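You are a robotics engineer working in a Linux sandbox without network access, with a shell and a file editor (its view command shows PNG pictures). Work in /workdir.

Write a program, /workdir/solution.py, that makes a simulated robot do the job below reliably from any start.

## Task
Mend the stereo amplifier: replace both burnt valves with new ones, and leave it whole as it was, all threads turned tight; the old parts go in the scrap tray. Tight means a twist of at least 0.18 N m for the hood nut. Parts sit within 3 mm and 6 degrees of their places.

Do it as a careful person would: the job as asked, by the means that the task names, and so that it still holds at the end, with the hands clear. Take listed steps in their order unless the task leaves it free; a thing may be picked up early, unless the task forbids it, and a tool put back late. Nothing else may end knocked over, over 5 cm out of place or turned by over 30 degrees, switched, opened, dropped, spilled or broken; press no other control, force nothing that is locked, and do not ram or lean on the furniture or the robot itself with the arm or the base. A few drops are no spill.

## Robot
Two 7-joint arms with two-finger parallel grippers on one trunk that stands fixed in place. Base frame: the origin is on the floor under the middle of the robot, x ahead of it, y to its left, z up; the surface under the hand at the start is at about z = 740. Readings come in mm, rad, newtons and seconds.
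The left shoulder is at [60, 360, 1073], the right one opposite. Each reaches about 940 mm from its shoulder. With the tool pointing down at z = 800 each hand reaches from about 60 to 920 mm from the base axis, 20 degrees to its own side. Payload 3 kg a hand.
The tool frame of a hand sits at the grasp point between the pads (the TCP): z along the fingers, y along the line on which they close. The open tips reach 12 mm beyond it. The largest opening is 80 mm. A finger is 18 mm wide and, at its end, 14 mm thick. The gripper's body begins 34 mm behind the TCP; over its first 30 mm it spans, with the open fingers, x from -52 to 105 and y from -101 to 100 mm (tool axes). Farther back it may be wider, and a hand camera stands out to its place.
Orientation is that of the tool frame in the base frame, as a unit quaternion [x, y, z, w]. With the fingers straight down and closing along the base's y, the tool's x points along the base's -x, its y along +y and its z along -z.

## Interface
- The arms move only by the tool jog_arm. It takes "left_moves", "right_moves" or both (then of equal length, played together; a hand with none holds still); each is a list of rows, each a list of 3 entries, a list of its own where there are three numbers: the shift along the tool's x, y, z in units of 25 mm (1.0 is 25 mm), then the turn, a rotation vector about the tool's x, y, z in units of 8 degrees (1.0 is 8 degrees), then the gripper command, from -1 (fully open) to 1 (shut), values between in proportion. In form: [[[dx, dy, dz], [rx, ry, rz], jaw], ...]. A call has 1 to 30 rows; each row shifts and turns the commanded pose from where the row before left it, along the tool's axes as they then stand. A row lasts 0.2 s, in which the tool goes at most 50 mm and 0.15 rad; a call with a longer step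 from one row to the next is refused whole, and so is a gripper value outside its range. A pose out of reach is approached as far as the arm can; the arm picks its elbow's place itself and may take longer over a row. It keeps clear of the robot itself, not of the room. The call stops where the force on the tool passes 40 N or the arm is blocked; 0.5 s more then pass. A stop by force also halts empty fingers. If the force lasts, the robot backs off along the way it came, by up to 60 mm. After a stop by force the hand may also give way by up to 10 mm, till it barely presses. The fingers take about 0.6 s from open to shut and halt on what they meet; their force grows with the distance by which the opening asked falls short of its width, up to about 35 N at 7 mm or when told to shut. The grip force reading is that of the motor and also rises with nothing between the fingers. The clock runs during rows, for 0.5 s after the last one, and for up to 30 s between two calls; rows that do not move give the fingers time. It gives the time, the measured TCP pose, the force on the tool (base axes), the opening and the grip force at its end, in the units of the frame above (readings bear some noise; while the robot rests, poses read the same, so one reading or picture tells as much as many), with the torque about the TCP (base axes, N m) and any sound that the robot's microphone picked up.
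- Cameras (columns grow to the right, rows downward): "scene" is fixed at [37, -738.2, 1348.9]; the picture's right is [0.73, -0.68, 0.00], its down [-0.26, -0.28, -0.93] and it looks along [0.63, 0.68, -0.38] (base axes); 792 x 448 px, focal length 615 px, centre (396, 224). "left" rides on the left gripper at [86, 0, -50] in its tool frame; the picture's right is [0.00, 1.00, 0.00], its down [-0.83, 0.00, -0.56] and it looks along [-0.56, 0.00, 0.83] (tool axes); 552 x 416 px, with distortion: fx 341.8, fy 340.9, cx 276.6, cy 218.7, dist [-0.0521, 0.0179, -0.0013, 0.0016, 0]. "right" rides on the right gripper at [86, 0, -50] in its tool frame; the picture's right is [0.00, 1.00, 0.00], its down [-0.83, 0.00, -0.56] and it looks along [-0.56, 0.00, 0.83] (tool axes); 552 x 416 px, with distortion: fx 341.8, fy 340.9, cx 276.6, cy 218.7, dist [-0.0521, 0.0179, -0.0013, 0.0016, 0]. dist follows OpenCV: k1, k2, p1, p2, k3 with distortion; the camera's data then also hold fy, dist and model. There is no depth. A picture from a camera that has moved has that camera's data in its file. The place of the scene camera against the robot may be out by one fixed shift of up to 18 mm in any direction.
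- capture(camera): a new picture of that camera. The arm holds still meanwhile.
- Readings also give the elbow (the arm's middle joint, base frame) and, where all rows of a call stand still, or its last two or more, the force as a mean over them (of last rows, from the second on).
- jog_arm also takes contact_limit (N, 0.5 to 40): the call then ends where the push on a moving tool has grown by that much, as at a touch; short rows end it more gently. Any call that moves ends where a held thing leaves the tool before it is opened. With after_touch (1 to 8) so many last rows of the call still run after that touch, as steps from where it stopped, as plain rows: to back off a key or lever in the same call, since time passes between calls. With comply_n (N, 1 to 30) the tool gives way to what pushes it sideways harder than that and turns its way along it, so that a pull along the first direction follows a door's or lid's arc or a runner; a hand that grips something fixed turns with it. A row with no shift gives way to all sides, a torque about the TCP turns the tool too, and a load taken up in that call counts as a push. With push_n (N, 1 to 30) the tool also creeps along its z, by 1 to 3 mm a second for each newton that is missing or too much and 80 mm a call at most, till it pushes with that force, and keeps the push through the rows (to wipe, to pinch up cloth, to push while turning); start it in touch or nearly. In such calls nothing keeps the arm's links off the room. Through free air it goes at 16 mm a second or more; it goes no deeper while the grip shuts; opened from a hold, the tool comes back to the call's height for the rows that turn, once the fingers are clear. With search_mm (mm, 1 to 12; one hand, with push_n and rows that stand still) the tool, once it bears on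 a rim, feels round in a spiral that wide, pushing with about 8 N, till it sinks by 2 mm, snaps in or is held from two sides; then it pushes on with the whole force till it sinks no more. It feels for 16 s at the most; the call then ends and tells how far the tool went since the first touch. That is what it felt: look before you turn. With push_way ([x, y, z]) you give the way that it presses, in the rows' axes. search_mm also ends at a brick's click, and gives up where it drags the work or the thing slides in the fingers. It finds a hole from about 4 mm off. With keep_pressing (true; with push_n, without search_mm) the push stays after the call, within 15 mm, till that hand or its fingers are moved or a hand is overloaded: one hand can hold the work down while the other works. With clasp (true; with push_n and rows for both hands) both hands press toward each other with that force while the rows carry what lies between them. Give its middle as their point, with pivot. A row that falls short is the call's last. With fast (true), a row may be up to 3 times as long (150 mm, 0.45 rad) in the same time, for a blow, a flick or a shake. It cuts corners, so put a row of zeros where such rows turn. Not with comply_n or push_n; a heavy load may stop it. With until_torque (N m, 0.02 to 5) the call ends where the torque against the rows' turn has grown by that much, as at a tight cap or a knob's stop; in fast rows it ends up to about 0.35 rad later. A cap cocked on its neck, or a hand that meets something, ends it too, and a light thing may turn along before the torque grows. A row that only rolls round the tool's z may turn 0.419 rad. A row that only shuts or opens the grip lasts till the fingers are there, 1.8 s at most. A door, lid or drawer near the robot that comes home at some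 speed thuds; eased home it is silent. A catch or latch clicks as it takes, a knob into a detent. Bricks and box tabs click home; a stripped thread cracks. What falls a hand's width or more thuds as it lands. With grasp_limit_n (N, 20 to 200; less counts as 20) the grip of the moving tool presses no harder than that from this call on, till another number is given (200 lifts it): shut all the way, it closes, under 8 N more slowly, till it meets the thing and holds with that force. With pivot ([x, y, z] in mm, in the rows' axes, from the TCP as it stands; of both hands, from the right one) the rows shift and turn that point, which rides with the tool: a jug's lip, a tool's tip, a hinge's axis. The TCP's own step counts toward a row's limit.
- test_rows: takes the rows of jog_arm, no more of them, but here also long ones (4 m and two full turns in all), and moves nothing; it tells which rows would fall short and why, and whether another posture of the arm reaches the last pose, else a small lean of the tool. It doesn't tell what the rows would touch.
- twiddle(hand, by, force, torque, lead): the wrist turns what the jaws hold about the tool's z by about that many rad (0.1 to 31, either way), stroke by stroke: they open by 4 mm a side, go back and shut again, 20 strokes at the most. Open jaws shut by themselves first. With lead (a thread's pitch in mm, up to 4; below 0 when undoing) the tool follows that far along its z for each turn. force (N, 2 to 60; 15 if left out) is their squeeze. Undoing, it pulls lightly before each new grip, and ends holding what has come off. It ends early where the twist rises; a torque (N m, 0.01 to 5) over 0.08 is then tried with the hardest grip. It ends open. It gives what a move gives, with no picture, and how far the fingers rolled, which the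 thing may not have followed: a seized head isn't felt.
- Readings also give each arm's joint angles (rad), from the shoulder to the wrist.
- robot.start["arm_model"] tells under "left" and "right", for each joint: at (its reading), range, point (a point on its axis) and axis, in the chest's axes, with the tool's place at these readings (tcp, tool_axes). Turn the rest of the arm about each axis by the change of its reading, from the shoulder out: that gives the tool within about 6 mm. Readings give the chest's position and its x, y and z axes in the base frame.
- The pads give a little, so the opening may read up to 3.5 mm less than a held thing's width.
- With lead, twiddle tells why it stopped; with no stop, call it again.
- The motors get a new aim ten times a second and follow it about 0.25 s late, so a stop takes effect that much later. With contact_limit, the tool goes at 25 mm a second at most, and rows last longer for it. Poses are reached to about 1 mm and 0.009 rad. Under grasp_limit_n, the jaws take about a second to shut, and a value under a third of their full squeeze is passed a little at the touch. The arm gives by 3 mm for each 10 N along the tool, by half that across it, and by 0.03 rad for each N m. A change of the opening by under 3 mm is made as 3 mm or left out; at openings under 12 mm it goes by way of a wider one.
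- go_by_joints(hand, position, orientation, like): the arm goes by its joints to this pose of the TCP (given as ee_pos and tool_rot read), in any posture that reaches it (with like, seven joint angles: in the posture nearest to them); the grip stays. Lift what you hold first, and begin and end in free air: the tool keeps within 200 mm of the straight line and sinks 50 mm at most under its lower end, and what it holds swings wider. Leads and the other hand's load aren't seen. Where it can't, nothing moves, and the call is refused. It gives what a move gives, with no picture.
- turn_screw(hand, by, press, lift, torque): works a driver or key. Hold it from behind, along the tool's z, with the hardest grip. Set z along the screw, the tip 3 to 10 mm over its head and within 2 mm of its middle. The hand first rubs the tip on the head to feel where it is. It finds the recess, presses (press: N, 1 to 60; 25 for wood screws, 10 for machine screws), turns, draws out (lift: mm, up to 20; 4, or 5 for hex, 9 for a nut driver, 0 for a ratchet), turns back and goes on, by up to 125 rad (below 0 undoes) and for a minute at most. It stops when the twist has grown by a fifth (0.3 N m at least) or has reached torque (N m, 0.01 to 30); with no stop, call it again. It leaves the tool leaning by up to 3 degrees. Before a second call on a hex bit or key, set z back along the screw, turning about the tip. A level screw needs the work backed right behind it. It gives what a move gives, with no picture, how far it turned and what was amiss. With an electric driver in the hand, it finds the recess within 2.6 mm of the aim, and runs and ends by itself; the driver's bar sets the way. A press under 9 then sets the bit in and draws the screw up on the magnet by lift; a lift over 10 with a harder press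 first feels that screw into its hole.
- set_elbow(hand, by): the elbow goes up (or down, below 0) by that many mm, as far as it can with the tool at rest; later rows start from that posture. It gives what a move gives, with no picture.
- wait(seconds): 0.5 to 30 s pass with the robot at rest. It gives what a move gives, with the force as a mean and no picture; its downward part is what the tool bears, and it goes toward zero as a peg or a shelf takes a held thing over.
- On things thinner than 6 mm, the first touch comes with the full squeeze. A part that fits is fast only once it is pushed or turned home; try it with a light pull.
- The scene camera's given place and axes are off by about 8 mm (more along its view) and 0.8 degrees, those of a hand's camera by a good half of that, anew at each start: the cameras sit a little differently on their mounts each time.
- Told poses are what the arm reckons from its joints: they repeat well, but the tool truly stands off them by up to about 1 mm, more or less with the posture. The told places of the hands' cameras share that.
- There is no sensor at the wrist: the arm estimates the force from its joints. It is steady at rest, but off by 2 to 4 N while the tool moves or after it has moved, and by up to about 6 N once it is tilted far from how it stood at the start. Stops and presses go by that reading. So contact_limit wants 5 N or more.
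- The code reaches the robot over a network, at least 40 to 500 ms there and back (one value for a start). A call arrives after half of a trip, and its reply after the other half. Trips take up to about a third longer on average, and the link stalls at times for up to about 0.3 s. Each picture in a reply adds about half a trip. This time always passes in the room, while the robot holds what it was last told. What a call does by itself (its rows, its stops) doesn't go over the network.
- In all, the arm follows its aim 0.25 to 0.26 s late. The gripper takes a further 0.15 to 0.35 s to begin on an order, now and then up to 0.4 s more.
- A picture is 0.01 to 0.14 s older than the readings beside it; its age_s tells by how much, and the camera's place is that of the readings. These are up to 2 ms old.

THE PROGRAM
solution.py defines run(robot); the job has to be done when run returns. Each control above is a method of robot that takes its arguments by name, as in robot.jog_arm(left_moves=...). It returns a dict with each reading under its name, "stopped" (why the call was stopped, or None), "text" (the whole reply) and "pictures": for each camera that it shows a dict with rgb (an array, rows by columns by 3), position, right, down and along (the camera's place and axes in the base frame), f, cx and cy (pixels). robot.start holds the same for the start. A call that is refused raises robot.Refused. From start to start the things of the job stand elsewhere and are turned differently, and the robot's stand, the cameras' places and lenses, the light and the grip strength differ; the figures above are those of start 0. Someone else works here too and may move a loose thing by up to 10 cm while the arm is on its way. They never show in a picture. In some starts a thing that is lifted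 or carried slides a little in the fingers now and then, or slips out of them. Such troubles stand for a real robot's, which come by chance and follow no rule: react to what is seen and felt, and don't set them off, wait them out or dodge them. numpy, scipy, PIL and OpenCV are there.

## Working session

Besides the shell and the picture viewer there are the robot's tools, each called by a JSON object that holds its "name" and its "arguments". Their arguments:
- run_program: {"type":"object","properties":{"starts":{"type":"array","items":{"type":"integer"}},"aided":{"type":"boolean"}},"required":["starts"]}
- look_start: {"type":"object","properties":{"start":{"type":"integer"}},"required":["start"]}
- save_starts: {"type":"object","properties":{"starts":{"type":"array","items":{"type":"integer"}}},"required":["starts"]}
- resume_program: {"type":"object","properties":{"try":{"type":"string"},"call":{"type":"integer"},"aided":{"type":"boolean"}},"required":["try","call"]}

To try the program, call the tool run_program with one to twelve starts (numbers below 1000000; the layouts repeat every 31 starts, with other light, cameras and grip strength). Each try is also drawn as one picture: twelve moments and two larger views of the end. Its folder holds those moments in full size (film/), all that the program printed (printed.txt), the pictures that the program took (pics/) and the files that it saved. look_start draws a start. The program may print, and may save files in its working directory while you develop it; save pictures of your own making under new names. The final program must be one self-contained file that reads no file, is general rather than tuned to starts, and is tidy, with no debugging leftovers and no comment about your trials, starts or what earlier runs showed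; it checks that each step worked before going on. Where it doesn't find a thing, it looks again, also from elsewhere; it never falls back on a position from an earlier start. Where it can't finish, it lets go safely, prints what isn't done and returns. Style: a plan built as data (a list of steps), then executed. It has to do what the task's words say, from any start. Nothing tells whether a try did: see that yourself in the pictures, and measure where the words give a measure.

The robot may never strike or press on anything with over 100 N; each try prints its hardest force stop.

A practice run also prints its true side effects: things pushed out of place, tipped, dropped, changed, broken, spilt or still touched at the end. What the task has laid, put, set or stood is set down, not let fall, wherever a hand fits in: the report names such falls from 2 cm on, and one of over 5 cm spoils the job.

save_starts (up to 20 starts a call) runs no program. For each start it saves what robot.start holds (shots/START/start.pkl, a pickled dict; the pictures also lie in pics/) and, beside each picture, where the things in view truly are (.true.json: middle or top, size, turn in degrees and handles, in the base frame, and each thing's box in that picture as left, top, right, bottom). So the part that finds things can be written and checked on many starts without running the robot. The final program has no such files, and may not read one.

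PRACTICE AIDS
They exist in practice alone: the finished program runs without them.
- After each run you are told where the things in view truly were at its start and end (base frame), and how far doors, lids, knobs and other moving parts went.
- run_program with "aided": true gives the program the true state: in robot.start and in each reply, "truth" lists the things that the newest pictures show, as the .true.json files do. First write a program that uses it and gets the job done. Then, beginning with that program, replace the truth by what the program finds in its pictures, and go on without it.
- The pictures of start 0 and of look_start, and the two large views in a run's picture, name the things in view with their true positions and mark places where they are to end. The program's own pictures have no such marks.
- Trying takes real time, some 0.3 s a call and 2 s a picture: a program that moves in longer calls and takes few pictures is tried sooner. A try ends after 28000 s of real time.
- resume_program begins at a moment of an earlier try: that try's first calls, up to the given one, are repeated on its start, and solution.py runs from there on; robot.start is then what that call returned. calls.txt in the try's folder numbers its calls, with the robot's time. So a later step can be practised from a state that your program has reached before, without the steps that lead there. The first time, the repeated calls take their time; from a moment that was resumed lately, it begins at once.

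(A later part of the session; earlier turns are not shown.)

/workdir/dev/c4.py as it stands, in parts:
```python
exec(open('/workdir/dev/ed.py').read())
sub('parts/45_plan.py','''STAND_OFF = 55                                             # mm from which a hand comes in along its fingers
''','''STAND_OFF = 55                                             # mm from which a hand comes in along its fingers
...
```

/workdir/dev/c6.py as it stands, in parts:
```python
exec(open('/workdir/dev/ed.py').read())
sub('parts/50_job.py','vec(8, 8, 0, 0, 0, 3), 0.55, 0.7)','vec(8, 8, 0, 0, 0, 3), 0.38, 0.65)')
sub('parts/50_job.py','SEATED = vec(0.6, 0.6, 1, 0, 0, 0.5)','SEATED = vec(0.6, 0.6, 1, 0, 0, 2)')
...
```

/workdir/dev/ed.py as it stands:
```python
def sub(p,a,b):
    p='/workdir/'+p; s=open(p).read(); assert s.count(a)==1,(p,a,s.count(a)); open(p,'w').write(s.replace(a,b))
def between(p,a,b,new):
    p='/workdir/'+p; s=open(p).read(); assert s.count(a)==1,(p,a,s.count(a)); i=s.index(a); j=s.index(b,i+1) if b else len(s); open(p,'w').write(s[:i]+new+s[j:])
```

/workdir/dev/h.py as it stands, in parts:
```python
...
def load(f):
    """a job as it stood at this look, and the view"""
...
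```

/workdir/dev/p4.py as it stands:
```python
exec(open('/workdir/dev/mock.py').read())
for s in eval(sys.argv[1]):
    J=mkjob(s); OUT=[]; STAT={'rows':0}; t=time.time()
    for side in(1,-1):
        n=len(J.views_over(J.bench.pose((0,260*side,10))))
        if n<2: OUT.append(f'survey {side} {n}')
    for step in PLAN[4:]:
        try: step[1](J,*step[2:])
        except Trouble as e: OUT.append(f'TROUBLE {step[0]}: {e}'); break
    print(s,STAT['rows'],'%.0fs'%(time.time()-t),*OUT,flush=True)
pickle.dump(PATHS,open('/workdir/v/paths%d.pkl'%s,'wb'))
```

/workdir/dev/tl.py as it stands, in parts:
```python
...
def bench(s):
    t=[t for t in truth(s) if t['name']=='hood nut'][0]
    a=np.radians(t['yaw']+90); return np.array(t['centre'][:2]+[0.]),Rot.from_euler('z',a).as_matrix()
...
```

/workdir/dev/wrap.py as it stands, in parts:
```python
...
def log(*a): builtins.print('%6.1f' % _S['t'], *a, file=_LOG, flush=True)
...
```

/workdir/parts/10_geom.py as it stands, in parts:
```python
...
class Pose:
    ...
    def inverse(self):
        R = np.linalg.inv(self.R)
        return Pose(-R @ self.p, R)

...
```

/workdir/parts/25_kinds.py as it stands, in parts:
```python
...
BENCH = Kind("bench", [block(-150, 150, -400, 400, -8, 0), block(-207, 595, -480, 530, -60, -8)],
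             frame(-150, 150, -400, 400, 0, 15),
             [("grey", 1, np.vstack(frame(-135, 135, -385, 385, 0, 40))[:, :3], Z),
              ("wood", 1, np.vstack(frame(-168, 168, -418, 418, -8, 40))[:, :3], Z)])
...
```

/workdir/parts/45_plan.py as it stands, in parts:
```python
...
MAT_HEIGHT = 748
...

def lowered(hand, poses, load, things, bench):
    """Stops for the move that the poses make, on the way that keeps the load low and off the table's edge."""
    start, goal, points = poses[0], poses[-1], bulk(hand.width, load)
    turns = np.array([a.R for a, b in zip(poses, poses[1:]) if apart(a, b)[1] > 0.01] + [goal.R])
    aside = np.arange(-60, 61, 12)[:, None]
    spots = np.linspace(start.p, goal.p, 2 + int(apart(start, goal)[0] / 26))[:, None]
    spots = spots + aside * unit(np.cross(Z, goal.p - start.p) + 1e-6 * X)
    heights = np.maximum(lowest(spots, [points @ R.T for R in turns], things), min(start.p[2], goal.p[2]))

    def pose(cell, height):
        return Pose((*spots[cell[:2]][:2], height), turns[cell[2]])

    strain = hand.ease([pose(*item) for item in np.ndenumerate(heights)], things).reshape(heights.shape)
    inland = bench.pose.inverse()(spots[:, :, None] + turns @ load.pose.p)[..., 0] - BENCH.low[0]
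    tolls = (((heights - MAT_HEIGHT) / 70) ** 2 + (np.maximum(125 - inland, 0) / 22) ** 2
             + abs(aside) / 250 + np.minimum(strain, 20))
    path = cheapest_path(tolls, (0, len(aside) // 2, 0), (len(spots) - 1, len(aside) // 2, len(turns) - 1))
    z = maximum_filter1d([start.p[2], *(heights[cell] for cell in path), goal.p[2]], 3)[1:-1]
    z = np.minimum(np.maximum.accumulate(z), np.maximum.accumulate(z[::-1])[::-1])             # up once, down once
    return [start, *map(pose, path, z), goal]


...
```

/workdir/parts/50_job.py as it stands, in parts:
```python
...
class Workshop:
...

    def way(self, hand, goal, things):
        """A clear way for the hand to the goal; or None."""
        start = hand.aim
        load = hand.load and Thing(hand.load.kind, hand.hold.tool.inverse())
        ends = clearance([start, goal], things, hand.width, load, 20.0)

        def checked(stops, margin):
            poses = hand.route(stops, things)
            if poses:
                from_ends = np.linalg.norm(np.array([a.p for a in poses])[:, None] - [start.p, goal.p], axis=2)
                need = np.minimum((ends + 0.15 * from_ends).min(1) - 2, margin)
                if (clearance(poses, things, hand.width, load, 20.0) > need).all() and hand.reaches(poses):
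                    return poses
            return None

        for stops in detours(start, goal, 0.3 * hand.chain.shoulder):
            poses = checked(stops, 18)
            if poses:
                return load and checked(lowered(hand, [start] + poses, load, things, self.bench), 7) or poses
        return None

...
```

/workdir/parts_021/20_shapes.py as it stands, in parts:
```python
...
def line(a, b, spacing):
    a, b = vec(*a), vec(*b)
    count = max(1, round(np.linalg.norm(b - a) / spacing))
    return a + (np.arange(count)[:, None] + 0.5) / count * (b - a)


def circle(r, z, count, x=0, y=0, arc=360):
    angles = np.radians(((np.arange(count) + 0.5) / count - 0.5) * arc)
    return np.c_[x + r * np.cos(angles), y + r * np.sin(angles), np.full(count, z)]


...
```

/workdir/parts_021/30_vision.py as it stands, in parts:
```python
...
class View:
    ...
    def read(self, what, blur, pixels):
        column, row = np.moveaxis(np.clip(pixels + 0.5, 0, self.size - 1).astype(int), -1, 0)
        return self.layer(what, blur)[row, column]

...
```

{"name": "run_program", "arguments": {"starts": [1,6,24,28,10,17], "aided": true}}

```text
start 1: the program ran to its end; ended at 1103 s after 449 calls; force stops 0; side effects: none; picture: runs/025_start1/film.png
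truly, at the start (base frame, mm): valve hood middle [654.0, -98.0, 862.0], turned -90.0 degrees; new valve middle [738.0, 219.0, 764.0], turned 84.0 degrees; new valve middle [666.0, 72.0, 777.0], turned 6.0 degrees; hood nut middle [654.0, -98.0, 881.0], turned -90.0 degrees; burnt valve middle [654.0, -56.0, 834.0], turned -90.0 degrees; burnt valve middle [654.0, -140.0, 834.0], turned -90.0 degrees; scrap top [679.0, -378.0, 752.0], turned -90.0 degrees; scrap tray middle [679.0, -378.0, 765.0], turned -90.0 degrees; stereo amplifier middle [682.0, -98.0, 817.0], turned -90.0 degrees; valve holder middle [669.0, 162.0, 758.0], turned -90.0 degrees; kit board middle [709.0, -98.0, 744.0], turned -90.0 degrees
truly, at the end (base frame, mm): valve hood middle [834.0, -215.0, 758.0], turned -92.0 degrees; new valve middle [654.0, -139.0, 834.0], turned -94.0 degrees; new valve middle [654.0, -56.0, 834.0], turned 57.0 degrees; hood nut middle [712.0, -98.0, 806.0], turned 126.0 degrees; burnt valve middle [689.0, -332.0, 768.0], turned 86.0 degrees; burnt valve middle [678.0, -401.0, 768.0], turned -80.0 degrees; scrap top [679.0, -378.0, 752.0], turned -90.0 degrees
truly, parts that move: teal mailer right front ear turns from 90 (shut) to 0 (open) degrees: -0 at the start, -0 to -0 on the way, -0 at the end; teal mailer front wall turns from 90 (shut) to 0 (open) degrees: 0 at the start, 0 to 0 on the way, 0 at the end
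[325] While trying to unscrew the hood nut and set it aside: the nut slipped out of the fingers.
[482] While trying to put the right burnt valve in the scrap tray: the burnt valve slipped out of the fingers.
[754] While trying to plug a new valve into the right socket: the new valve slipped out of the fingers.
[961] While trying to put the hood back on: the hood slipped out of the fingers.
[1013] While trying to put the hood back on: no grip on the hood was found.
[1103] Not done: put the hood back on; screw the hood nut on tight; take the hands clear.
robot 1103 s, real 1931 s, cpu 213 s, 449 calls, 77 looks

start 6: the program ran to its end; ended at 958 s after 481 calls; force stops 0; side effects: none; picture: runs/025_start6/film.png
truly, at the start (base frame, mm): valve hood middle [654.0, -48.0, 862.0], turned -90.0 degrees; new valve middle [599.0, 299.0, 764.0], turned 124.0 degrees; new valve middle [653.0, 141.0, 764.0], turned 177.0 degrees; hood nut middle [654.0, -48.0, 881.0], turned -90.0 degrees; burnt valve middle [654.0, -6.0, 834.0], turned -90.0 degrees; burnt valve middle [654.0, -90.0, 834.0], turned -90.0 degrees; scrap top [679.0, -328.0, 752.0], turned -90.0 degrees; valve holder middle [669.0, 212.0, 758.0], turned -90.0 degrees
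truly, at the end (base frame, mm): valve hood middle [686.0, -106.0, 829.0], turned -94.0 degrees; new valve middle [601.0, 301.0, 764.0], turned 44.0 degrees; new valve middle [653.0, 133.0, 764.0], turned -97.0 degrees; hood nut middle [714.0, -65.0, 806.0], turned 46.0 degrees; burnt valve middle [654.0, -6.0, 834.0], turned -90.0 degrees; burnt valve middle [654.0, -90.0, 834.0], turned -90.0 degrees; scrap top [679.0, -328.0, 752.0], turned -90.0 degrees
truly, parts that move: teal mailer right front ear turns from 90 (shut) to 0 (open) degrees: -0 at the start, -0 to -0 on the way, -0 at the end; teal mailer front wall turns from 90 (shut) to 0 (open) degrees: 0 at the start, 0 to 0 on the way, 0 at the end
[312] While trying to unscrew the hood nut and set it aside: the nut slipped out of the fingers.
[345] While trying to take off the hood and set it aside: the hood slipped out of the fingers.
[488] While trying to take off the hood and set it aside: the hood is nowhere to be seen.
[958] Not done: take off the hood and set it aside; put the right burnt valve in the scrap tray; put the left burnt valve in the scrap t
robot 958 s, real 1544 s, cpu 130 s, 481 calls, 96 looks

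start 24: the program ran to its end; ended at 557 s after 188 calls; force stops 0; side effects: none; picture: runs/025_start24/film.png
truly, at the start (base frame, mm): valve hood middle [704.0, 52.0, 862.0], turned -90.0 degrees; new valve middle [737.0, 430.0, 763.0], turned -35.0 degrees; new valve middle [770.0, 248.0, 763.0], turned -168.0 degrees; hood nut middle [704.0, 52.0, 881.0], turned -90.0 degrees; burnt valve middle [704.0, 94.0, 834.0], turned -90.0 degrees; burnt valve middle [704.0, 10.0, 834.0], turned -90.0 degrees; scrap top [729.0, -228.0, 752.0], turned -90.0 degrees; valve holder middle [719.0, 312.0, 758.0], turned -90.0 degrees; stereo amplifier middle [732.0, 52.0, 817.0], turned -90.0 degrees
truly, at the end (base frame, mm): valve hood middle [848.0, -318.0, 758.0], turned -90.0 degrees; new valve middle [737.0, 430.0, 764.0], turned -35.0 degrees; new valve middle [770.0, 248.0, 764.0], turned -168.0 degrees; hood nut middle [639.0, -125.0, 756.0], turned -160.0 degrees; burnt valve middle [704.0, 94.0, 834.0], turned -90.0 degrees; burnt valve middle [719.0, -95.0, 764.0], turned 97.0 degrees; scrap top [729.0, -228.0, 752.0], turned -90.0 degrees
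truly, parts that move: teal mailer right front ear turns from 90 (shut) to 0 (open) degrees: -0 at the start, -0 to -0 on the way, -0 at the end; teal mailer front wall turns from 90 (shut) to 0 (open) degrees: 0 at the start, 0 to 0 on the way, 0 at the end; teal mailer left front ear turns from 90 (shut) to 0 (open) degrees: -0 at the start, -0 to -0 on the way, -0 at the end
[447] While trying to put the right burnt valve in the scrap tray: the burnt valve slipped out of the fingers.
[469] While trying to put the right burnt valve in the scrap tray: no grip on the burnt valve was found.
[557] Not done: put the right burnt valve in the scrap tray; put the left burnt valve in the scrap tray; plug a new valve into the right
robot 557 s, real 1027 s, cpu 61 s, 188 calls, 35 looks

start 28: the program ran to its end; ended at 1368 s after 778 calls; force stops 0; side effects: none; picture: runs/025_start28/film.png
truly, at the start (base frame, mm): valve hood middle [604.0, -48.0, 862.0], turned -90.0 degrees; new valve middle [569.0, 312.0, 764.0], turned -76.0 degrees; new valve middle [677.0, 185.0, 764.0], turned -120.0 degrees; hood nut middle [604.0, -48.0, 881.0], turned -90.0 degrees; burnt valve middle [604.0, -6.0, 834.0], turned -90.0 degrees; burnt valve middle [604.0, -90.0, 834.0], turned -90.0 degrees; scrap top [629.0, -328.0, 752.0], turned -90.0 degrees; valve holder middle [619.0, 212.0, 758.0], turned -90.0 degrees; scrap tray middle [629.0, -328.0, 765.0], turned -90.0 degrees; stereo amplifier middle [632.0, -48.0, 817.0], turned -90.0 degrees
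truly, at the end (base frame, mm): valve hood middle [604.0, -48.0, 862.0], turned -90.0 degrees; new valve middle [604.0, -90.0, 834.0], turned 165.0 degrees; new valve middle [604.0, -6.0, 834.0], turned 78.0 degrees; hood nut middle [681.0, -26.0, 810.0], turned 120.0 degrees; burnt valve middle [633.0, -293.0, 768.0], turned -94.0 degrees; burnt valve middle [635.0, -353.0, 768.0], turned 83.0 degrees; scrap top [629.0, -328.0, 752.0], turned -90.0 degrees
truly, parts that move: teal mailer right front ear turns from 90 (shut) to 0 (open) degrees: -0 at the start, -0 to -0 on the way, -0 at the end; teal mailer front wall turns from 90 (shut) to 0 (open) degrees: 0 at the start, 0 to 0 on the way, 0 at the end; teal mailer left front ear turns from 90 (shut) to 0 (open) degrees: -0 at the start, -0 to -0 on the way, -0 at the end
[426] While trying to unscrew the hood nut and set it aside: the nut slipped out of the fingers.
[562] While trying to take off the hood and set it aside: the hood slipped out of the fingers.
[650] While trying to put the left burnt valve in the scrap tray: the burnt valve slipped out of the fingers.
[794] While trying to plug a new valve into the right socket: the new valve slipped out of the fingers.
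[893] While trying to plug a new valve into the left socket: the new valve slipped out of the fingers.
[951] While trying to plug a new valve into the left socket: the hand met something on its way to the new valve.
[1040] While trying to put the hood back on: the hood slipped out of the fingers.
[1049] While trying to put the hood back on: no grip on the hood was found.
[1090] While trying to screw the hood nut on tight: no grip on the nut was found.
[1368] Not done: screw the hood nut on tight; take the hands clear.
robot 1368 s, real 2253 s, cpu 182 s, 778 calls, 145 looks

start 10: the program ran to its end; ended at 1262 s after 684 calls; force stops 0; side effects: va valve0 broken; picture: runs/025_start10/film.png
truly, at the start (base frame, mm): valve hood middle [704.0, -48.0, 862.0], turned -90.0 degrees; new valve middle [673.0, 287.0, 764.0], turned -119.0 degrees; new valve middle [651.0, 136.0, 764.0], turned -170.0 degrees; hood nut middle [704.0, -48.0, 881.0], turned -90.0 degrees; burnt valve middle [704.0, -6.0, 834.0], turned -90.0 degrees; burnt valve middle [704.0, -90.0, 834.0], turned -90.0 degrees; scrap top [729.0, -328.0, 752.0], turned -90.0 degrees; valve holder middle [719.0, 212.0, 758.0], turned -90.0 degrees; stereo amplifier middle [732.0, -48.0, 817.0], turned -90.0 degrees; scrap tray middle [729.0, -328.0, 765.0], turned -90.0 degrees; kit board middle [759.0, -48.0, 744.0], turned -90.0 degrees
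truly, at the end (base frame, mm): valve hood middle [765.0, -288.0, 783.0], turned -90.0 degrees; new valve middle [-10428.0, 11537.0, -59984.0], turned 58.0 degrees; new valve middle [704.0, -90.0, 834.0], turned -80.0 degrees; hood nut middle [830.0, -225.0, 756.0], turned -117.0 degrees; burnt valve middle [706.0, -323.0, 768.0], turned -153.0 degrees; burnt valve middle [728.0, -374.0, 768.0], turned 80.0 degrees; scrap top [729.0, -327.0, 752.0], turned -90.0 degrees
truly, parts that move: teal mailer right inner wall turns from 90 (shut) to 0 (open) degrees: 0 at the start, 0 to 0 on the way, 0 at the end; teal mailer right outer wall turns from 90 (shut) to 0 (open) degrees: 0 at the start, 0 to 0 on the way, 0 at the end; teal mailer right front ear turns from 90 (shut) to 0 (open) degrees: -0 at the start, -0 to -0 on the way, -0 at the end; teal mailer left outer wall turns from 90 (shut) to 0 (open) degrees: 0 at the start, 0 to 0 on the way, 0 at the end; teal mailer left inner wall turns from 90 (shut) to 0 (open) degrees: 0 at the start, 0 to 0 on the way, 0 at the end; teal mailer left front ear turns from 90 (shut) to 0 (open) degrees: -0 at the start, -0 to -0 on the way, -0 at the end; teal mailer front wall turns from 90 (shut) to 0 (open) degrees: 0 at the start, 0 to 0 on the way, 0 at the end
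[332] While trying to take off the hood and set it aside: the hood slipped out of the fingers.
[569] While trying to put the left burnt valve in the scrap tray: the burnt valve slipped out of the fingers.
[695] While trying to plug a new valve into the left socket: the new valve slipped out of the fingers.
[826] While trying to plug a new valve into the left socket: the new valve is nowhere to be seen.
[1262] Not done: plug a new valve into the left socket; put the hood back on; screw the hood nut on tight; take the hands clear.
robot 1262 s, real 2117 s, cpu 181 s, 684 calls, 135 looks

start 17: the program ran to its end; ended at 1469 s after 741 calls; force stops 0; side effects: none; picture: runs/025_start17/film.png
truly, at the start (base frame, mm): valve hood middle [704.0, 52.0, 862.0], turned -90.0 degrees; new valve middle [632.0, 333.0, 764.0], turned 93.0 degrees; new valve middle [794.0, 236.0, 764.0], turned 169.0 degrees; hood nut middle [704.0, 52.0, 881.0], turned -90.0 degrees; burnt valve middle [704.0, 94.0, 834.0], turned -90.0 degrees; burnt valve middle [704.0, 10.0, 834.0], turned -90.0 degrees; scrap top [729.0, -228.0, 752.0], turned -90.0 degrees; valve holder middle [719.0, 312.0, 758.0], turned -90.0 degrees; scrap tray middle [729.0, -228.0, 765.0], turned -90.0 degrees
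truly, at the end (base frame, mm): valve hood middle [686.0, 196.0, 800.0], turned -77.0 degrees; new valve middle [704.0, 10.0, 834.0], turned -89.0 degrees; new valve middle [704.0, 94.0, 834.0], turned 16.0 degrees; hood nut middle [640.0, -122.0, 756.0], turned -21.0 degrees; burnt valve middle [730.0, -206.0, 768.0], turned -82.0 degrees; burnt valve middle [728.0, -264.0, 768.0], turned 85.0 degrees; scrap top [729.0, -228.0, 752.0], turned -90.0 degrees
truly, parts that move: teal mailer right front ear turns from 90 (shut) to 0 (open) degrees: -0 at the start, -0 to -0 on the way, -0 at the end; teal mailer front wall turns from 90 (shut) to 0 (open) degrees: 0 at the start, 0 to 0 on the way, 0 at the end; teal mailer left front ear turns from 90 (shut) to 0 (open) degrees: -0 at the start, -0 to -0 on the way, -0 at the end
[426] While trying to unscrew the hood nut and set it aside: the nut slipped out of the fingers.
[674] While trying to plug a new valve into the right socket: the valve does not go into its socket.
[718] While trying to plug a new valve into the right socket: the new valve slipped out of the fingers.
[863] While trying to plug a new valve into the left socket: the new valve slipped out of the fingers.
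[927] While trying to put the hood back on: the hood slipped out of the fingers.
[1060] While trying to put the hood back on: the hood is nowhere to be seen.
[1469] Not done: put the hood back on; screw the hood nut on tight; take the hands clear.
robot 1469 s, real 2592 s, cpu 233 s, 741 calls, 130 looks
```

```bash
cd /workdir; for s in 1 6 24 28 10 17; do echo == $s; grep -A1 "FUSE\|CHAOS" runs/025_start$s/log.txt | grep "FUSE\|CHAOS" | cut -c1-75 | paste -sd' ' | sed 's/  */ /g; s/jog_arm//g' | cut -c1-600; done; python - <<'E'
import cv2,numpy as np,re
def last(run,t):
    n=[int(l.split()[2]) for l in open(f'runs/{run}/log.txt') if '  look ' in l and float(l.split()[0])>t][0]
    import pickle
    return cv2.imdecode(pickle.load(open(f'runs/{run}/v{n:03d}.pkl','rb'))['pic']['rgb'],1)[...,::-1]
ims=[last('025_start1',326),last('025_start1',1015),last('025_start6',346),last('025_start24',448),last('025_start28',1091),last('025_start17',928)]
cv2.imwrite('v/a.png',np.vstack([np.hstack(ims[:3]),np.hstack(ims[3:])]))
E
```

```text
== 1
 320.2 FUSE 0 325.4 #77  {'right_moves': 6} [ 700.6 -118.5 912.1] F [ 1.7 -1. 476.7 FUSE 8 481.8 #156  {'right_moves': 14} [ 687.3 -256.1 820.7] F [4. 0. 749.4 FUSE 5 753.7 #270  {'left_moves': 11} [681.1 240.8 811.4] F [1.2 1.9 1. 955.9 FUSE 9 961.2 #366  {'right_moves': 15} [ 730.2 -148.8 895.6] F [ 2.7 -
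== 6
 307.0 FUSE 5 312.1 #77  {'right_moves': 11} [716.3 -84.2 878.2] F [ 0.1 -1.8 341.9 FUSE 4 345.4 #98  {'right_moves': 10} [ 731.2 -138.9 876.4] F [ 0.3 -0
== 24
 441.6 FUSE 10 446.9 #121  {'right_moves': 16} [ 729.1 -189.7 832.4] F [-1.1 -
== 28
 421.1 FUSE 3 425.5 #159  {'left_moves': 9} [717.8 -1.5 889.3] F [-1.5 -0.5 - 556.3 FUSE 16 561.6 #260  {'right_moves': 21} [ 777.2 -304.8 804.6] F [-1.2 - 646.9 FUSE 0 649.7 #309  {'right_moves': 6} [575.8 -21.7 917.3] F [-1.5 0.3 791.1 FUSE 1 794.3 #397  {'right_moves': 7} [583.7 222.6 812.5] F [-1.3 -0.9 890.6 FUSE 1 893.0 #444  {'left_moves': 7} [680.6 271.6 807.7] F [ 0.2 -3. - 1036.3 FUSE 6 1040.4 #539  {'right_moves': 12} [ 705.4 -175. 876.1] F [-0.9 -
== 10
 327.1 FUSE 12 332.0 #99  {'right_moves': 18} [ 804. -292.3 810.1] F [-0.7 0 562.5 FUSE 16 569.1 #233  {'right_moves': 6} [ 724.1 -292.1 837.5] F [ 1.4 -1 688.3 FUSE 15 694.6 #313  {'left_moves': 6} [705. -4.5 887.7] F [ 2. 0.9 -
== 17
 417.6 FUSE 15 426.1 #87  {'right_moves': 6} [ 639.2 -123.5 806.5] F [-0.3 -0. 711.4 FUSE 18 717.6 #249  {'left_moves': 24} [705.2 13.3 918. ] F [ 1.5 -3.1 859.7 FUSE 6 862.8 #323  {'left_moves': 11} [818.7 308.8 817.4] F [ 1.1 0.5 921.2 FUSE 13 926.6 #365  {'left_moves': 19} [690.6 161. 907.9] F [ 1.3 0.8 
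```

View /workdir/v/a.png

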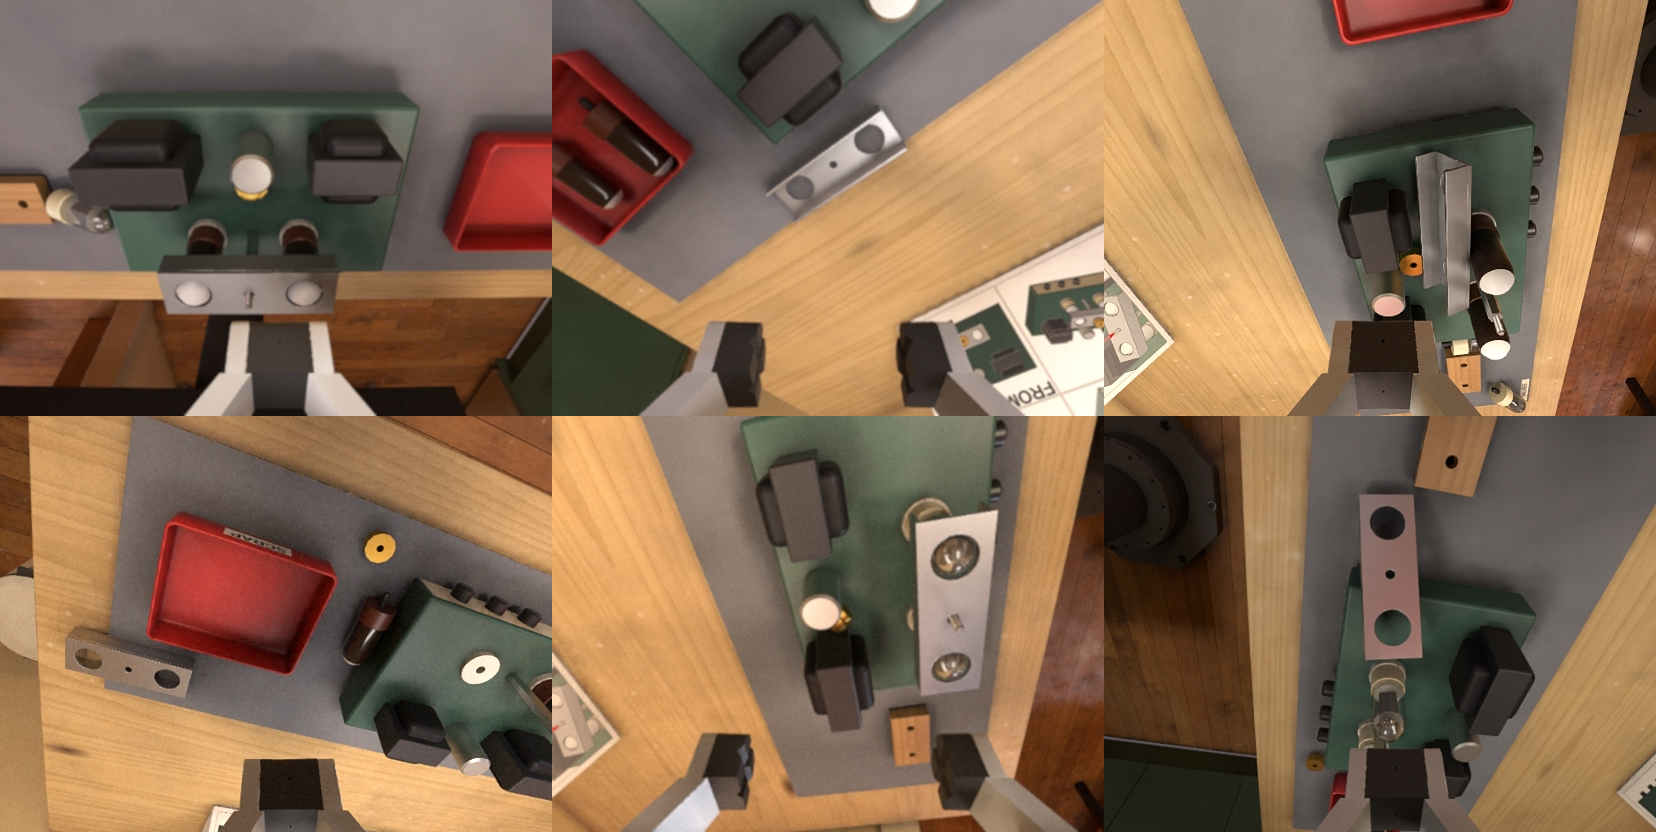

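```bash
cd /workdir; cat > /tmp/e.py <<'E'
exec(open('/workdir/dev/ed.py').read())
P='parts/45_plan.py'
sub(P,"def lowered(hand, poses, load, things, bench):","def lowered(hand, poses, load, things, hazard):")
sub(P,"keeps the load low and off the table's edge.","keeps the load low and the hazard small.")
sub(P,"np.arange(-60, 61, 12)","np.arange(-112, 113, 14)")
between(P,"    inland = bench.pose","    path = cheapest_path","""    tolls = (((heights - MAT_HEIGHT) / 70) ** 2 + hazard(spots[:, :, None] + turns @ load.pose.p)
             + abs(aside) / 250 + np.minimum(strain, 20))
""")
sub('parts/50_job.py',"load, things, self.bench), 7)","load, things, self.hazard), 7)")
sub('parts/50_job.py',"    def way(self, hand","""    def hazard(self, points):
        \"\"\"How bad it would be to lose a load at these points: at the table's edge, or among the transformers.\"\"\"
        inland = self.bench.pose.inverse()(points)[..., 0] - BENCH.low[0]
        x, y, _ = np.moveaxis(self.amp.pose.inverse()(points), -1, 0)
        return (np.maximum(125 - inland, 0) / 22) ** 2 + (abs(y) < 150) * np.clip(x / 5, 0, 10)

    def way(self, hand""")
E
python /tmp/e.py; cat > dev/paths.py <<'E'
import pickle,numpy as np,cv2,sys
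P=sum((pickle.load(open(f'v/paths{s}.pkl','rb')) for s in sys.argv[1:]),[])
ims={}
col={'nut':(0,200,255),'hood':(200,200,200),'burnt valve':(0,0,255),'new valve':(0,255,0)}
def px(p): return int(420-p[1]),int(230-p[0])
def pz(p): return int(420-p[1]),int(600-p[2])
for s,k,pts,p,R in P:
    if s not in ims:
        im=ims[s]=np.full((610,840,3),40,np.uint8)
        for x0,x1,y0,y1 in((-95,205,-400,400),(-50,120,-130,130),(57,113,38,112),(59,111,-105,-46),(-35,85,-355,-205),(-9,39,210,310)): cv2.rectangle(im,px((x0,y0)),px((x1,y1)),(120,120,120))
        cv2.circle(im,px((0,0)),5,(255,255,255)); cv2.line(im,px((-152,-420)),px((-152,420)),(0,120,200)); cv2.putText(im,str(s),(10,30),0,1,(255,255,255))
        cv2.rectangle(im,pz((0,-130,0)),pz((0,130,48)),(120,120,120)); cv2.line(im,pz((0,0,48)),pz((0,0,138)),(255,255,255))
    q=(np.array(pts)-p)@R
    for f in(px,pz): cv2.polylines(ims[s],[np.array([f(a) for a in q])],False,col[k],1,cv2.LINE_AA)
L=list(ims.values()); im=np.vstack([np.hstack(L[:3]),np.hstack(L[3:6])]); cv2.imwrite('v/a.png',cv2.resize(im,None,fx=.6,fy=.6,interpolation=cv2.INTER_AREA))
E
export OMP_NUM_THREADS=1; (python dev/p4.py '[1,28,26]' > /tmp/a.txt 2>&1 & python dev/p4.py '[0,18,17]' > /tmp/b.txt 2>&1; wait); cat /tmp/a.txt /tmp/b.txt | grep -o "NOROUTE.\{30\}\|CLEAR.\{20\}\|TROUBLE.*\|max [0-9]*\|^[0-9]* [0-9]*" | paste -sd' '; python dev/paths.py 26 17; W=200 dev/brief.sh 025_start17 640 680 | grep -v "seen amp"; W=150 dev/brief.sh 025_start28 0 420 | grep "STEP\|twiddle\|FIND\|PRINT"
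```

```text
1 992 max 167 max 166 max 136 max 176 max 62 max 163 max 141 max 166 max 170 28 989 max 167 max 158 max 136 max 173 max 172 max 138 max 158 max 170 26 1046 max 176 max 166 max 136 max 163 max 79 max 130 max 132 max 166 max 170 0 1103 max 167 max 166 max 136 max 163 max 118 max 138 max 63 max 141 max 166 max 170 18 1042 max 167 max 166 max 135 max 207 max 190 max 71 NOROUTE room 0 at 14/17 dq [0.29 0.38 max 170 max 166 max 170 17 1055 max 176 max 166 max 136 max 139 max 172 max 138 max 166 max 170
 640.9 seen new valve [704.5 9.3 861.9] tilt 0.2 dir -57 ERR [ 0.5 -0.7 0.9] (t 0 yaw 72.0) moved 0.3 mm 0.5 deg
 642.2 hover -> [-0. -0.2 -0.2] 0.5 deg
 643.6 #212 jog_arm {4, 'contact_limit': 6} [705.2 15. 882. ] F [ 1.3 -2.9 2.2] w 27.4 | None | 
 648.6 #213 jog_arm {5, 'push_n': 22, 'search_mm': 4} [706.3 14.9 872.8] F [ 1. -1.5 3.7] w 27.4 | @5 it sank and bears again, or is held from two sides | 
 650.0 hover left [704. 8.9 834.7] cost 5.6
 652.3 seen new valve [704.2 9.2 862.2] tilt 0.3 dir -22 ERR [ 0.2 -0.8 1.2] (t 1 yaw 72.0) moved 0.2 mm 0.1 deg
 653.7 hover -> [-0.1 0.1 0.1] 0.3 deg
 655.0 #221 jog_arm {4, 'contact_limit': 6} [705.4 14.9 882.1] F [ 2.9 -2.5 1. ] w 27.4 | None | 
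 672.4 #222 jog_arm {5, 'push_n': 22, 'search_mm': 4} [705.9 21.5 872. ] F [ 6.2 -1.5 8.5] w 27.4 | None | 
 674.0 PRINT While trying to plug a new valve into the right socket: the valve does not go into its socket.
 674.9 hover left [638. 371.7 762.9] cost 1.7
 0.0 STEP find the amplifier #0
 21.7 STEP look over the left end of the mat #15
 33.5 STEP look over the right end of the mat #23
 74.3 STEP find the scrap tray and the new valves #46
 74.3 FIND new valve none
 201.6 STEP unscrew the hood nut and set it aside #128
 283.3 #136 twiddle {'hand': 'left', 'by': -31, 'force': 25, 'lead': np.float64(-1.0)} [604.1 -47.6 892.3] F [-1.7 -0.8 0.8] w 40.5 | None | -15.708
 365.7 #145 twiddle {'hand': 'left', 'by': -31, 'force': 25, 'lead': np.float64(-1.0)} [604. -48.3 892.8] F [-0.2 -1.5 -2.2] w 38.6 | None | -15.708
 418.3 #154 twiddle {'hand': 'left', 'by': -31, 'force': 25, 'lead': np.float64(-1.0)} [604. -47.6 900.5] F [-1.5 -0.8 -1.6] w 24.6 | it has come off 
```

View /workdir/v/a.png

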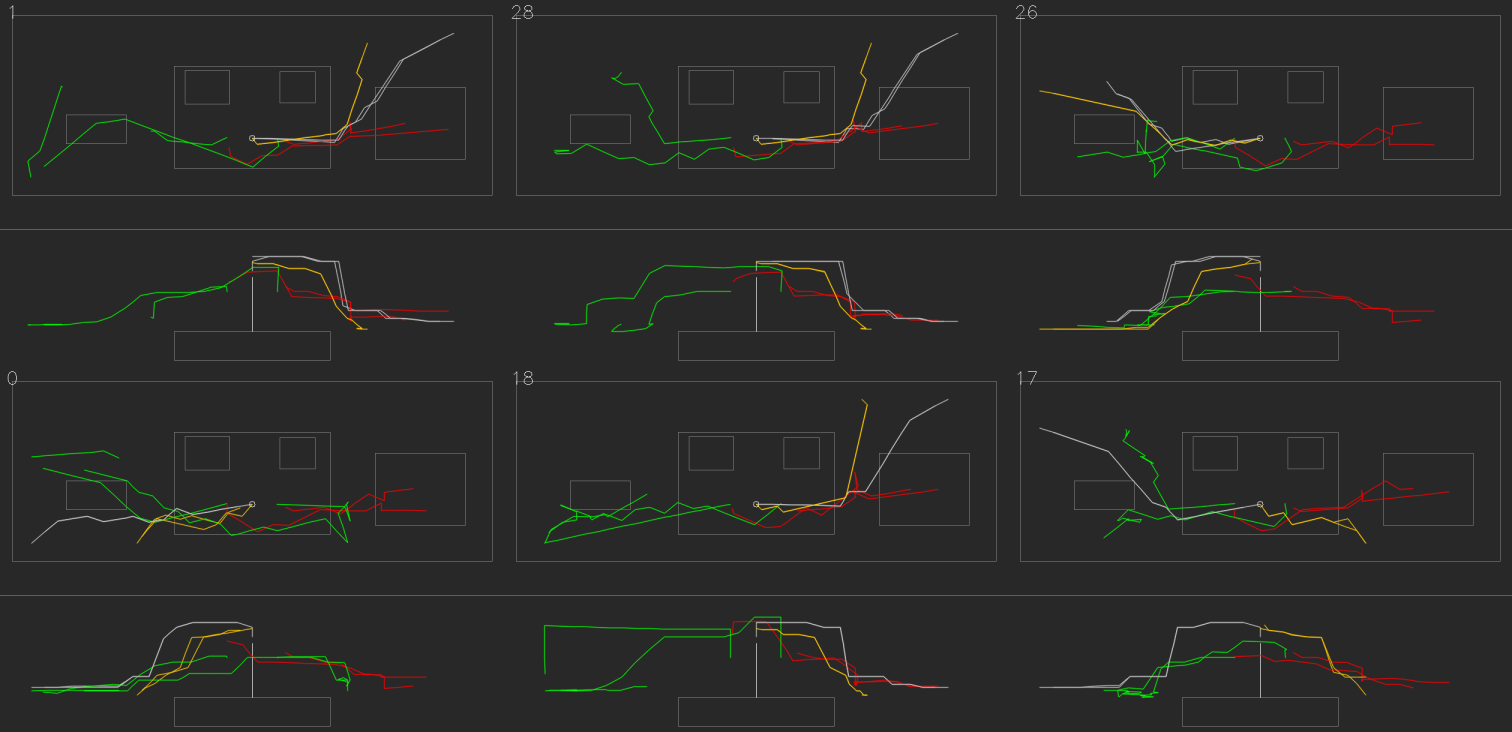

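```bash
cd /workdir; grep -v settle runs/025_start17/log.txt | awk '$1>585 && $1<675' | cut -c1-250 | grep -v "seen amp" | head -24; grep -v settle runs/025_start28/log.txt | awk '$1>20 && $1<202' | grep "sight.*valve\|look" | cut -c1-150 | head -20
```

```text
 586.1   look 26 right #180 [ 666.5 -228.2 1002.8] axis [   0    0 -100] w 37.8 q [-0.1  0.3  0.3  1.9 -0.1  1.   0.3]
 591.3   look 27 right #184 [ 759.4 -281.4 1002.6] axis [   0    0 -100] w 37.8 q [-0.3  0.6  0.5  1.5 -0.3  1.2 -1.8]
 591.3    seen tray [ 728.2 -228.8  765.8] tilt 0.0 yaw 0.1 ERR [-0.8 -0.8  0.8] (true tilt 0 yaw -90.0) moved 2.0 mm 0.1 deg
 591.3    sight 1.03 burnt valve [ 728.9 -206.7  767.8] tilt 92.0 dir 178 ERR [-1.1 -0.7  0.8] (true tilt 92 yaw -82.0)
 591.3    seen burnt valve [ 728.9 -206.7  767.8] tilt 92.0 dir 178 ERR [-1.1 -0.7  0.8] (true tilt 92 yaw -82.0) moved 3.2 mm 2.2 deg
 591.3    seen burnt valve [ 727.  -264.8  768. ] tilt 92.0 dir 0 ERR [-1.  -0.8  0. ] (true tilt 92 yaw 85.0) moved 0.2 mm 0.2 deg
 591.3 STEP plug a new valve into the right socket #184
 591.3  approach left new valve [631.7 331.6 763.9] tilt 92.0 dir 92 ERR [ 2.7 -1.4 -0.1] (true tilt 92 yaw 172.0) lean 45 cost 3.5 [-4.9  0.  34.9]
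 611.6   look 28 left #191 [623.1 405.9 805.2] axis [ 12 -73 -67] w 49.9 q [ 2.1 -0.8 -2.3  2.1  0.4  0.7  0.8]
 611.6    seen new valve [628.9 330.6 764. ] tilt 92.0 dir 92 ERR [-0.1 -2.4 -0. ] (true tilt 92 yaw 172.0) moved 3.0 mm 0.1 deg
 616.1    #193 jog_arm {'left_moves': 10, 'contact_limit': 8} [627.3 366.7 767.3] F [ 1.8 -0.1  1.4] w 49.9 q [ 2.2 -0.9 -2.3  2.1  0.4  0.6  0.8] | None |  
 616.1   approach -> True
 619.3   lifted, width 27.5
 619.3  hover left [702.9   8.1 834. ] cost 5.6
 629.9   look 29 left #201 [703.8  12.8 897.4] axis [-18 -68 -71] w 27.5 q [ 2.6 -1.4 -1.9  1.5 -0.6  0.9 -1.3]
 629.9    seen new valve [702.9   8.3 863.4] tilt 0.9 dir -129 ERR [-0.1 -0.7  1.4] (true tilt 1 yaw 72.0) moved 1.1 mm 0.8 deg
 631.2   hover -> [ 1.1  1.2 -0.2] 0.8 deg
 632.5    #203 jog_arm {'left_moves': 4, 'contact_limit': 6} [704.9  14.2 883.3] F [ 0.3 -2.7 -0.6] w 27.5 q [ 2.6 -1.4 -1.9  1.5 -0.6  0.9 -1.3] | None |  
 637.2    #204 jog_arm {'left_moves': 5, 'push_n': 22, 'search_mm': 4} [705.5  15.  873. ] F [ 1.7 -2.9  2.5] w 27.4 q [ 2.6 -1.4 -1.9  1.5 -0.6  0.9 -1.3] | stopped in row 5 (left hand): it sank and bears again, or is held from two sides; the comman
 638.6  hover left [704.    9.1 834.8] cost 5.6
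 640.9   look 30 left #210 [705.8  14.2 895.8] axis [-19 -69 -69] w 27.4 q [ 2.6 -1.4 -1.9  1.5 -0.6  0.9 -1.3]
 640.9    seen new valve [704.5   9.3 861.9] tilt 0.2 dir -57 ERR [ 0.5 -0.7  0.9] (true tilt 0 yaw 72.0) moved 0.3 mm 0.5 deg
 642.2   hover -> [-0.  -0.2 -0.2] 0.5 deg
 643.6    #212 jog_arm {'left_moves': 4, 'contact_limit': 6} [705.2  15.  882. ] F [ 1.3 -2.9  2.2] w 27.4 q [ 2.6 -1.4 -1.9  1.5 -0.6  0.9 -1.3] | None |  
  21.7   look 3 left #15 [ 628.3  -58.5 1000.9] axis [   0    0 -100] w 50.0 q [ 0.1  0.7  0.7  1.4 -0.5  1.2 -2.6]
  21.7 STEP look over the left end of the mat #15
  28.3   look 4 left #19 [721.8 212.3 991.8] axis [   0    0 -100] w 50.0 q [-0.3  0.6  0.6  1.6 -0.3  1.1 -2.7]
  33.5   look 5 left #23 [630.6 265.1 991.8] axis [   0    0 -100] w 50.0 q [-0.2  0.2  0.4  2.1 -0.1  0.9 -0.8]
  33.5    sight 1.09 new valve [676.  185.  763.8] tilt 92.0 dir -120 ERR [-1.   0.  -0.2] (true tilt 92 yaw -120.0)
  33.5    sight 0.81 new valve [568.9 312.6 764.5] tilt 92.0 dir -76 ERR [-0.1  0.6  0.5] (true tilt 92 yaw -76.0)
  33.5 STEP look over the right end of the mat #23
  53.0   look 6 right #30 [ 578.3  -48.5 1000.2] axis [   0    0 -100] w 50.0 q [ 0.2  0.3  0.3  1.9 -0.1  1.   0.6]
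  58.1   look 7 right #34 [ 613.8  -69.5 1000.4] axis [  -1    0 -100] w 50.0 q [-0.   0.3  0.6  1.8 -0.2  1.  -1.5]
  62.5   look 8 right #38 [662.7 -26.8 987.9] axis [-25  -9 -97] w 50.0 q [ 0.1  0.8  0.7  1.2 -0.4  1.6 -2.8]
  69.1   look 9 right #42 [ 712.2 -327.4  991.5] axis [   0    0 -100] w 50.0 q [-0.4  0.5  0.6  1.7 -0.3  1.  -2.6]
  74.3   look 10 right #46 [ 608.8 -345.4  991.5] axis [   0    0 -100] w 50.0 q [-0.3  0.1  0.3  2.2 -0.   0.9 -0.6]
  74.3    sight 0.43 new valve [ 538.4 -116.2  800.7] tilt 99.4 dir 95 ERR [-138.6 -301.2   36.7] (true tilt 92 yaw -120.0)
  83.3   look 11 right #50 [ 611.9  -87.3 1001.9] axis [   0    0 -100] w 50.0 q [-0.   0.3  0.5  1.9 -0.2  1.  -0.1]
  88.5   look 12 right #54 [ 715.4  -69.5 1002.2] axis [   0    0 -100] w 50.0 q [-0.1  0.7  0.7  1.4 -0.5  1.2 -2.1]
  88.5    sight 0.15 new valve [676.8 -49.1 824.5] tilt 26.5 dir -49 ERR [  -0.2 -234.1   60.5] (true tilt 92 yaw -120.0)
  93.5   look 13 right #58 [ 644.3  -69.3 1000.9] axis [   0    0 -100] w 50.0 q [-0.2  0.5  0.8  1.7 -0.4  1.1 -2.1]
  98.7   look 14 right #62 [ 540.8  -87.3 1000.7] axis [   0   -1 -100] w 50.0 q [-0.1  0.1  0.6  2.1 -0.1  0.9 -0.1]
  98.7    sight 0.50 new valve [731.  -53.1 763.6] tilt 92.0 dir 88 ERR [  54.  -238.1   -0.4] (true tilt 92 yaw -120.0)
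 104.8   look 15 right #66 [ 750.4  -88.1 1001.7] axis [   0    0 -100] w 50.0 q [ 0.   0.8  0.5  1.2 -0.4  1.2 -0.2]
```

```bash
cd /workdir && ls && wc -l parts/*.py && ls runs | tail -20 && cat dev/mk.sh
```

```text
dev
parts
parts_020
parts_021
pics
runs
shots
solution.py
start0
v
  143 parts/10_geom.py
  125 parts/20_shapes.py
   75 parts/25_kinds.py
  234 parts/30_vision.py
  127 parts/40_hand.py
  224 parts/45_plan.py
  279 parts/50_job.py
  389 parts/60_steps.py
 1596 total
020_start26
020_start4
020_start8
021_start1
021_start11
021_start15
021_start21
021_start24
021_start28
021_start6
021_start9
022_start15
023_start21
024_start21
025_start1
025_start10
025_start17
025_start24
025_start28
025_start6
#!/bin/sh
cd /workdir
if [ "$1" = final ]; then cat parts/*.py > solution.py; else cat parts/*.py dev/wrap.py > solution.py; fi
if [ -f "$1" ]; then python -c "import pickle;print('_RESUME =',pickle.load(open('$1','rb')))" >> solution.py; fi
if [ -n "$2" ]; then cat "$2" >> solution.py; fi
python -c "exec(open('solution.py').read().replace(\"open('log.txt', 'w')\",'None'))" && wc -l solution.py
```

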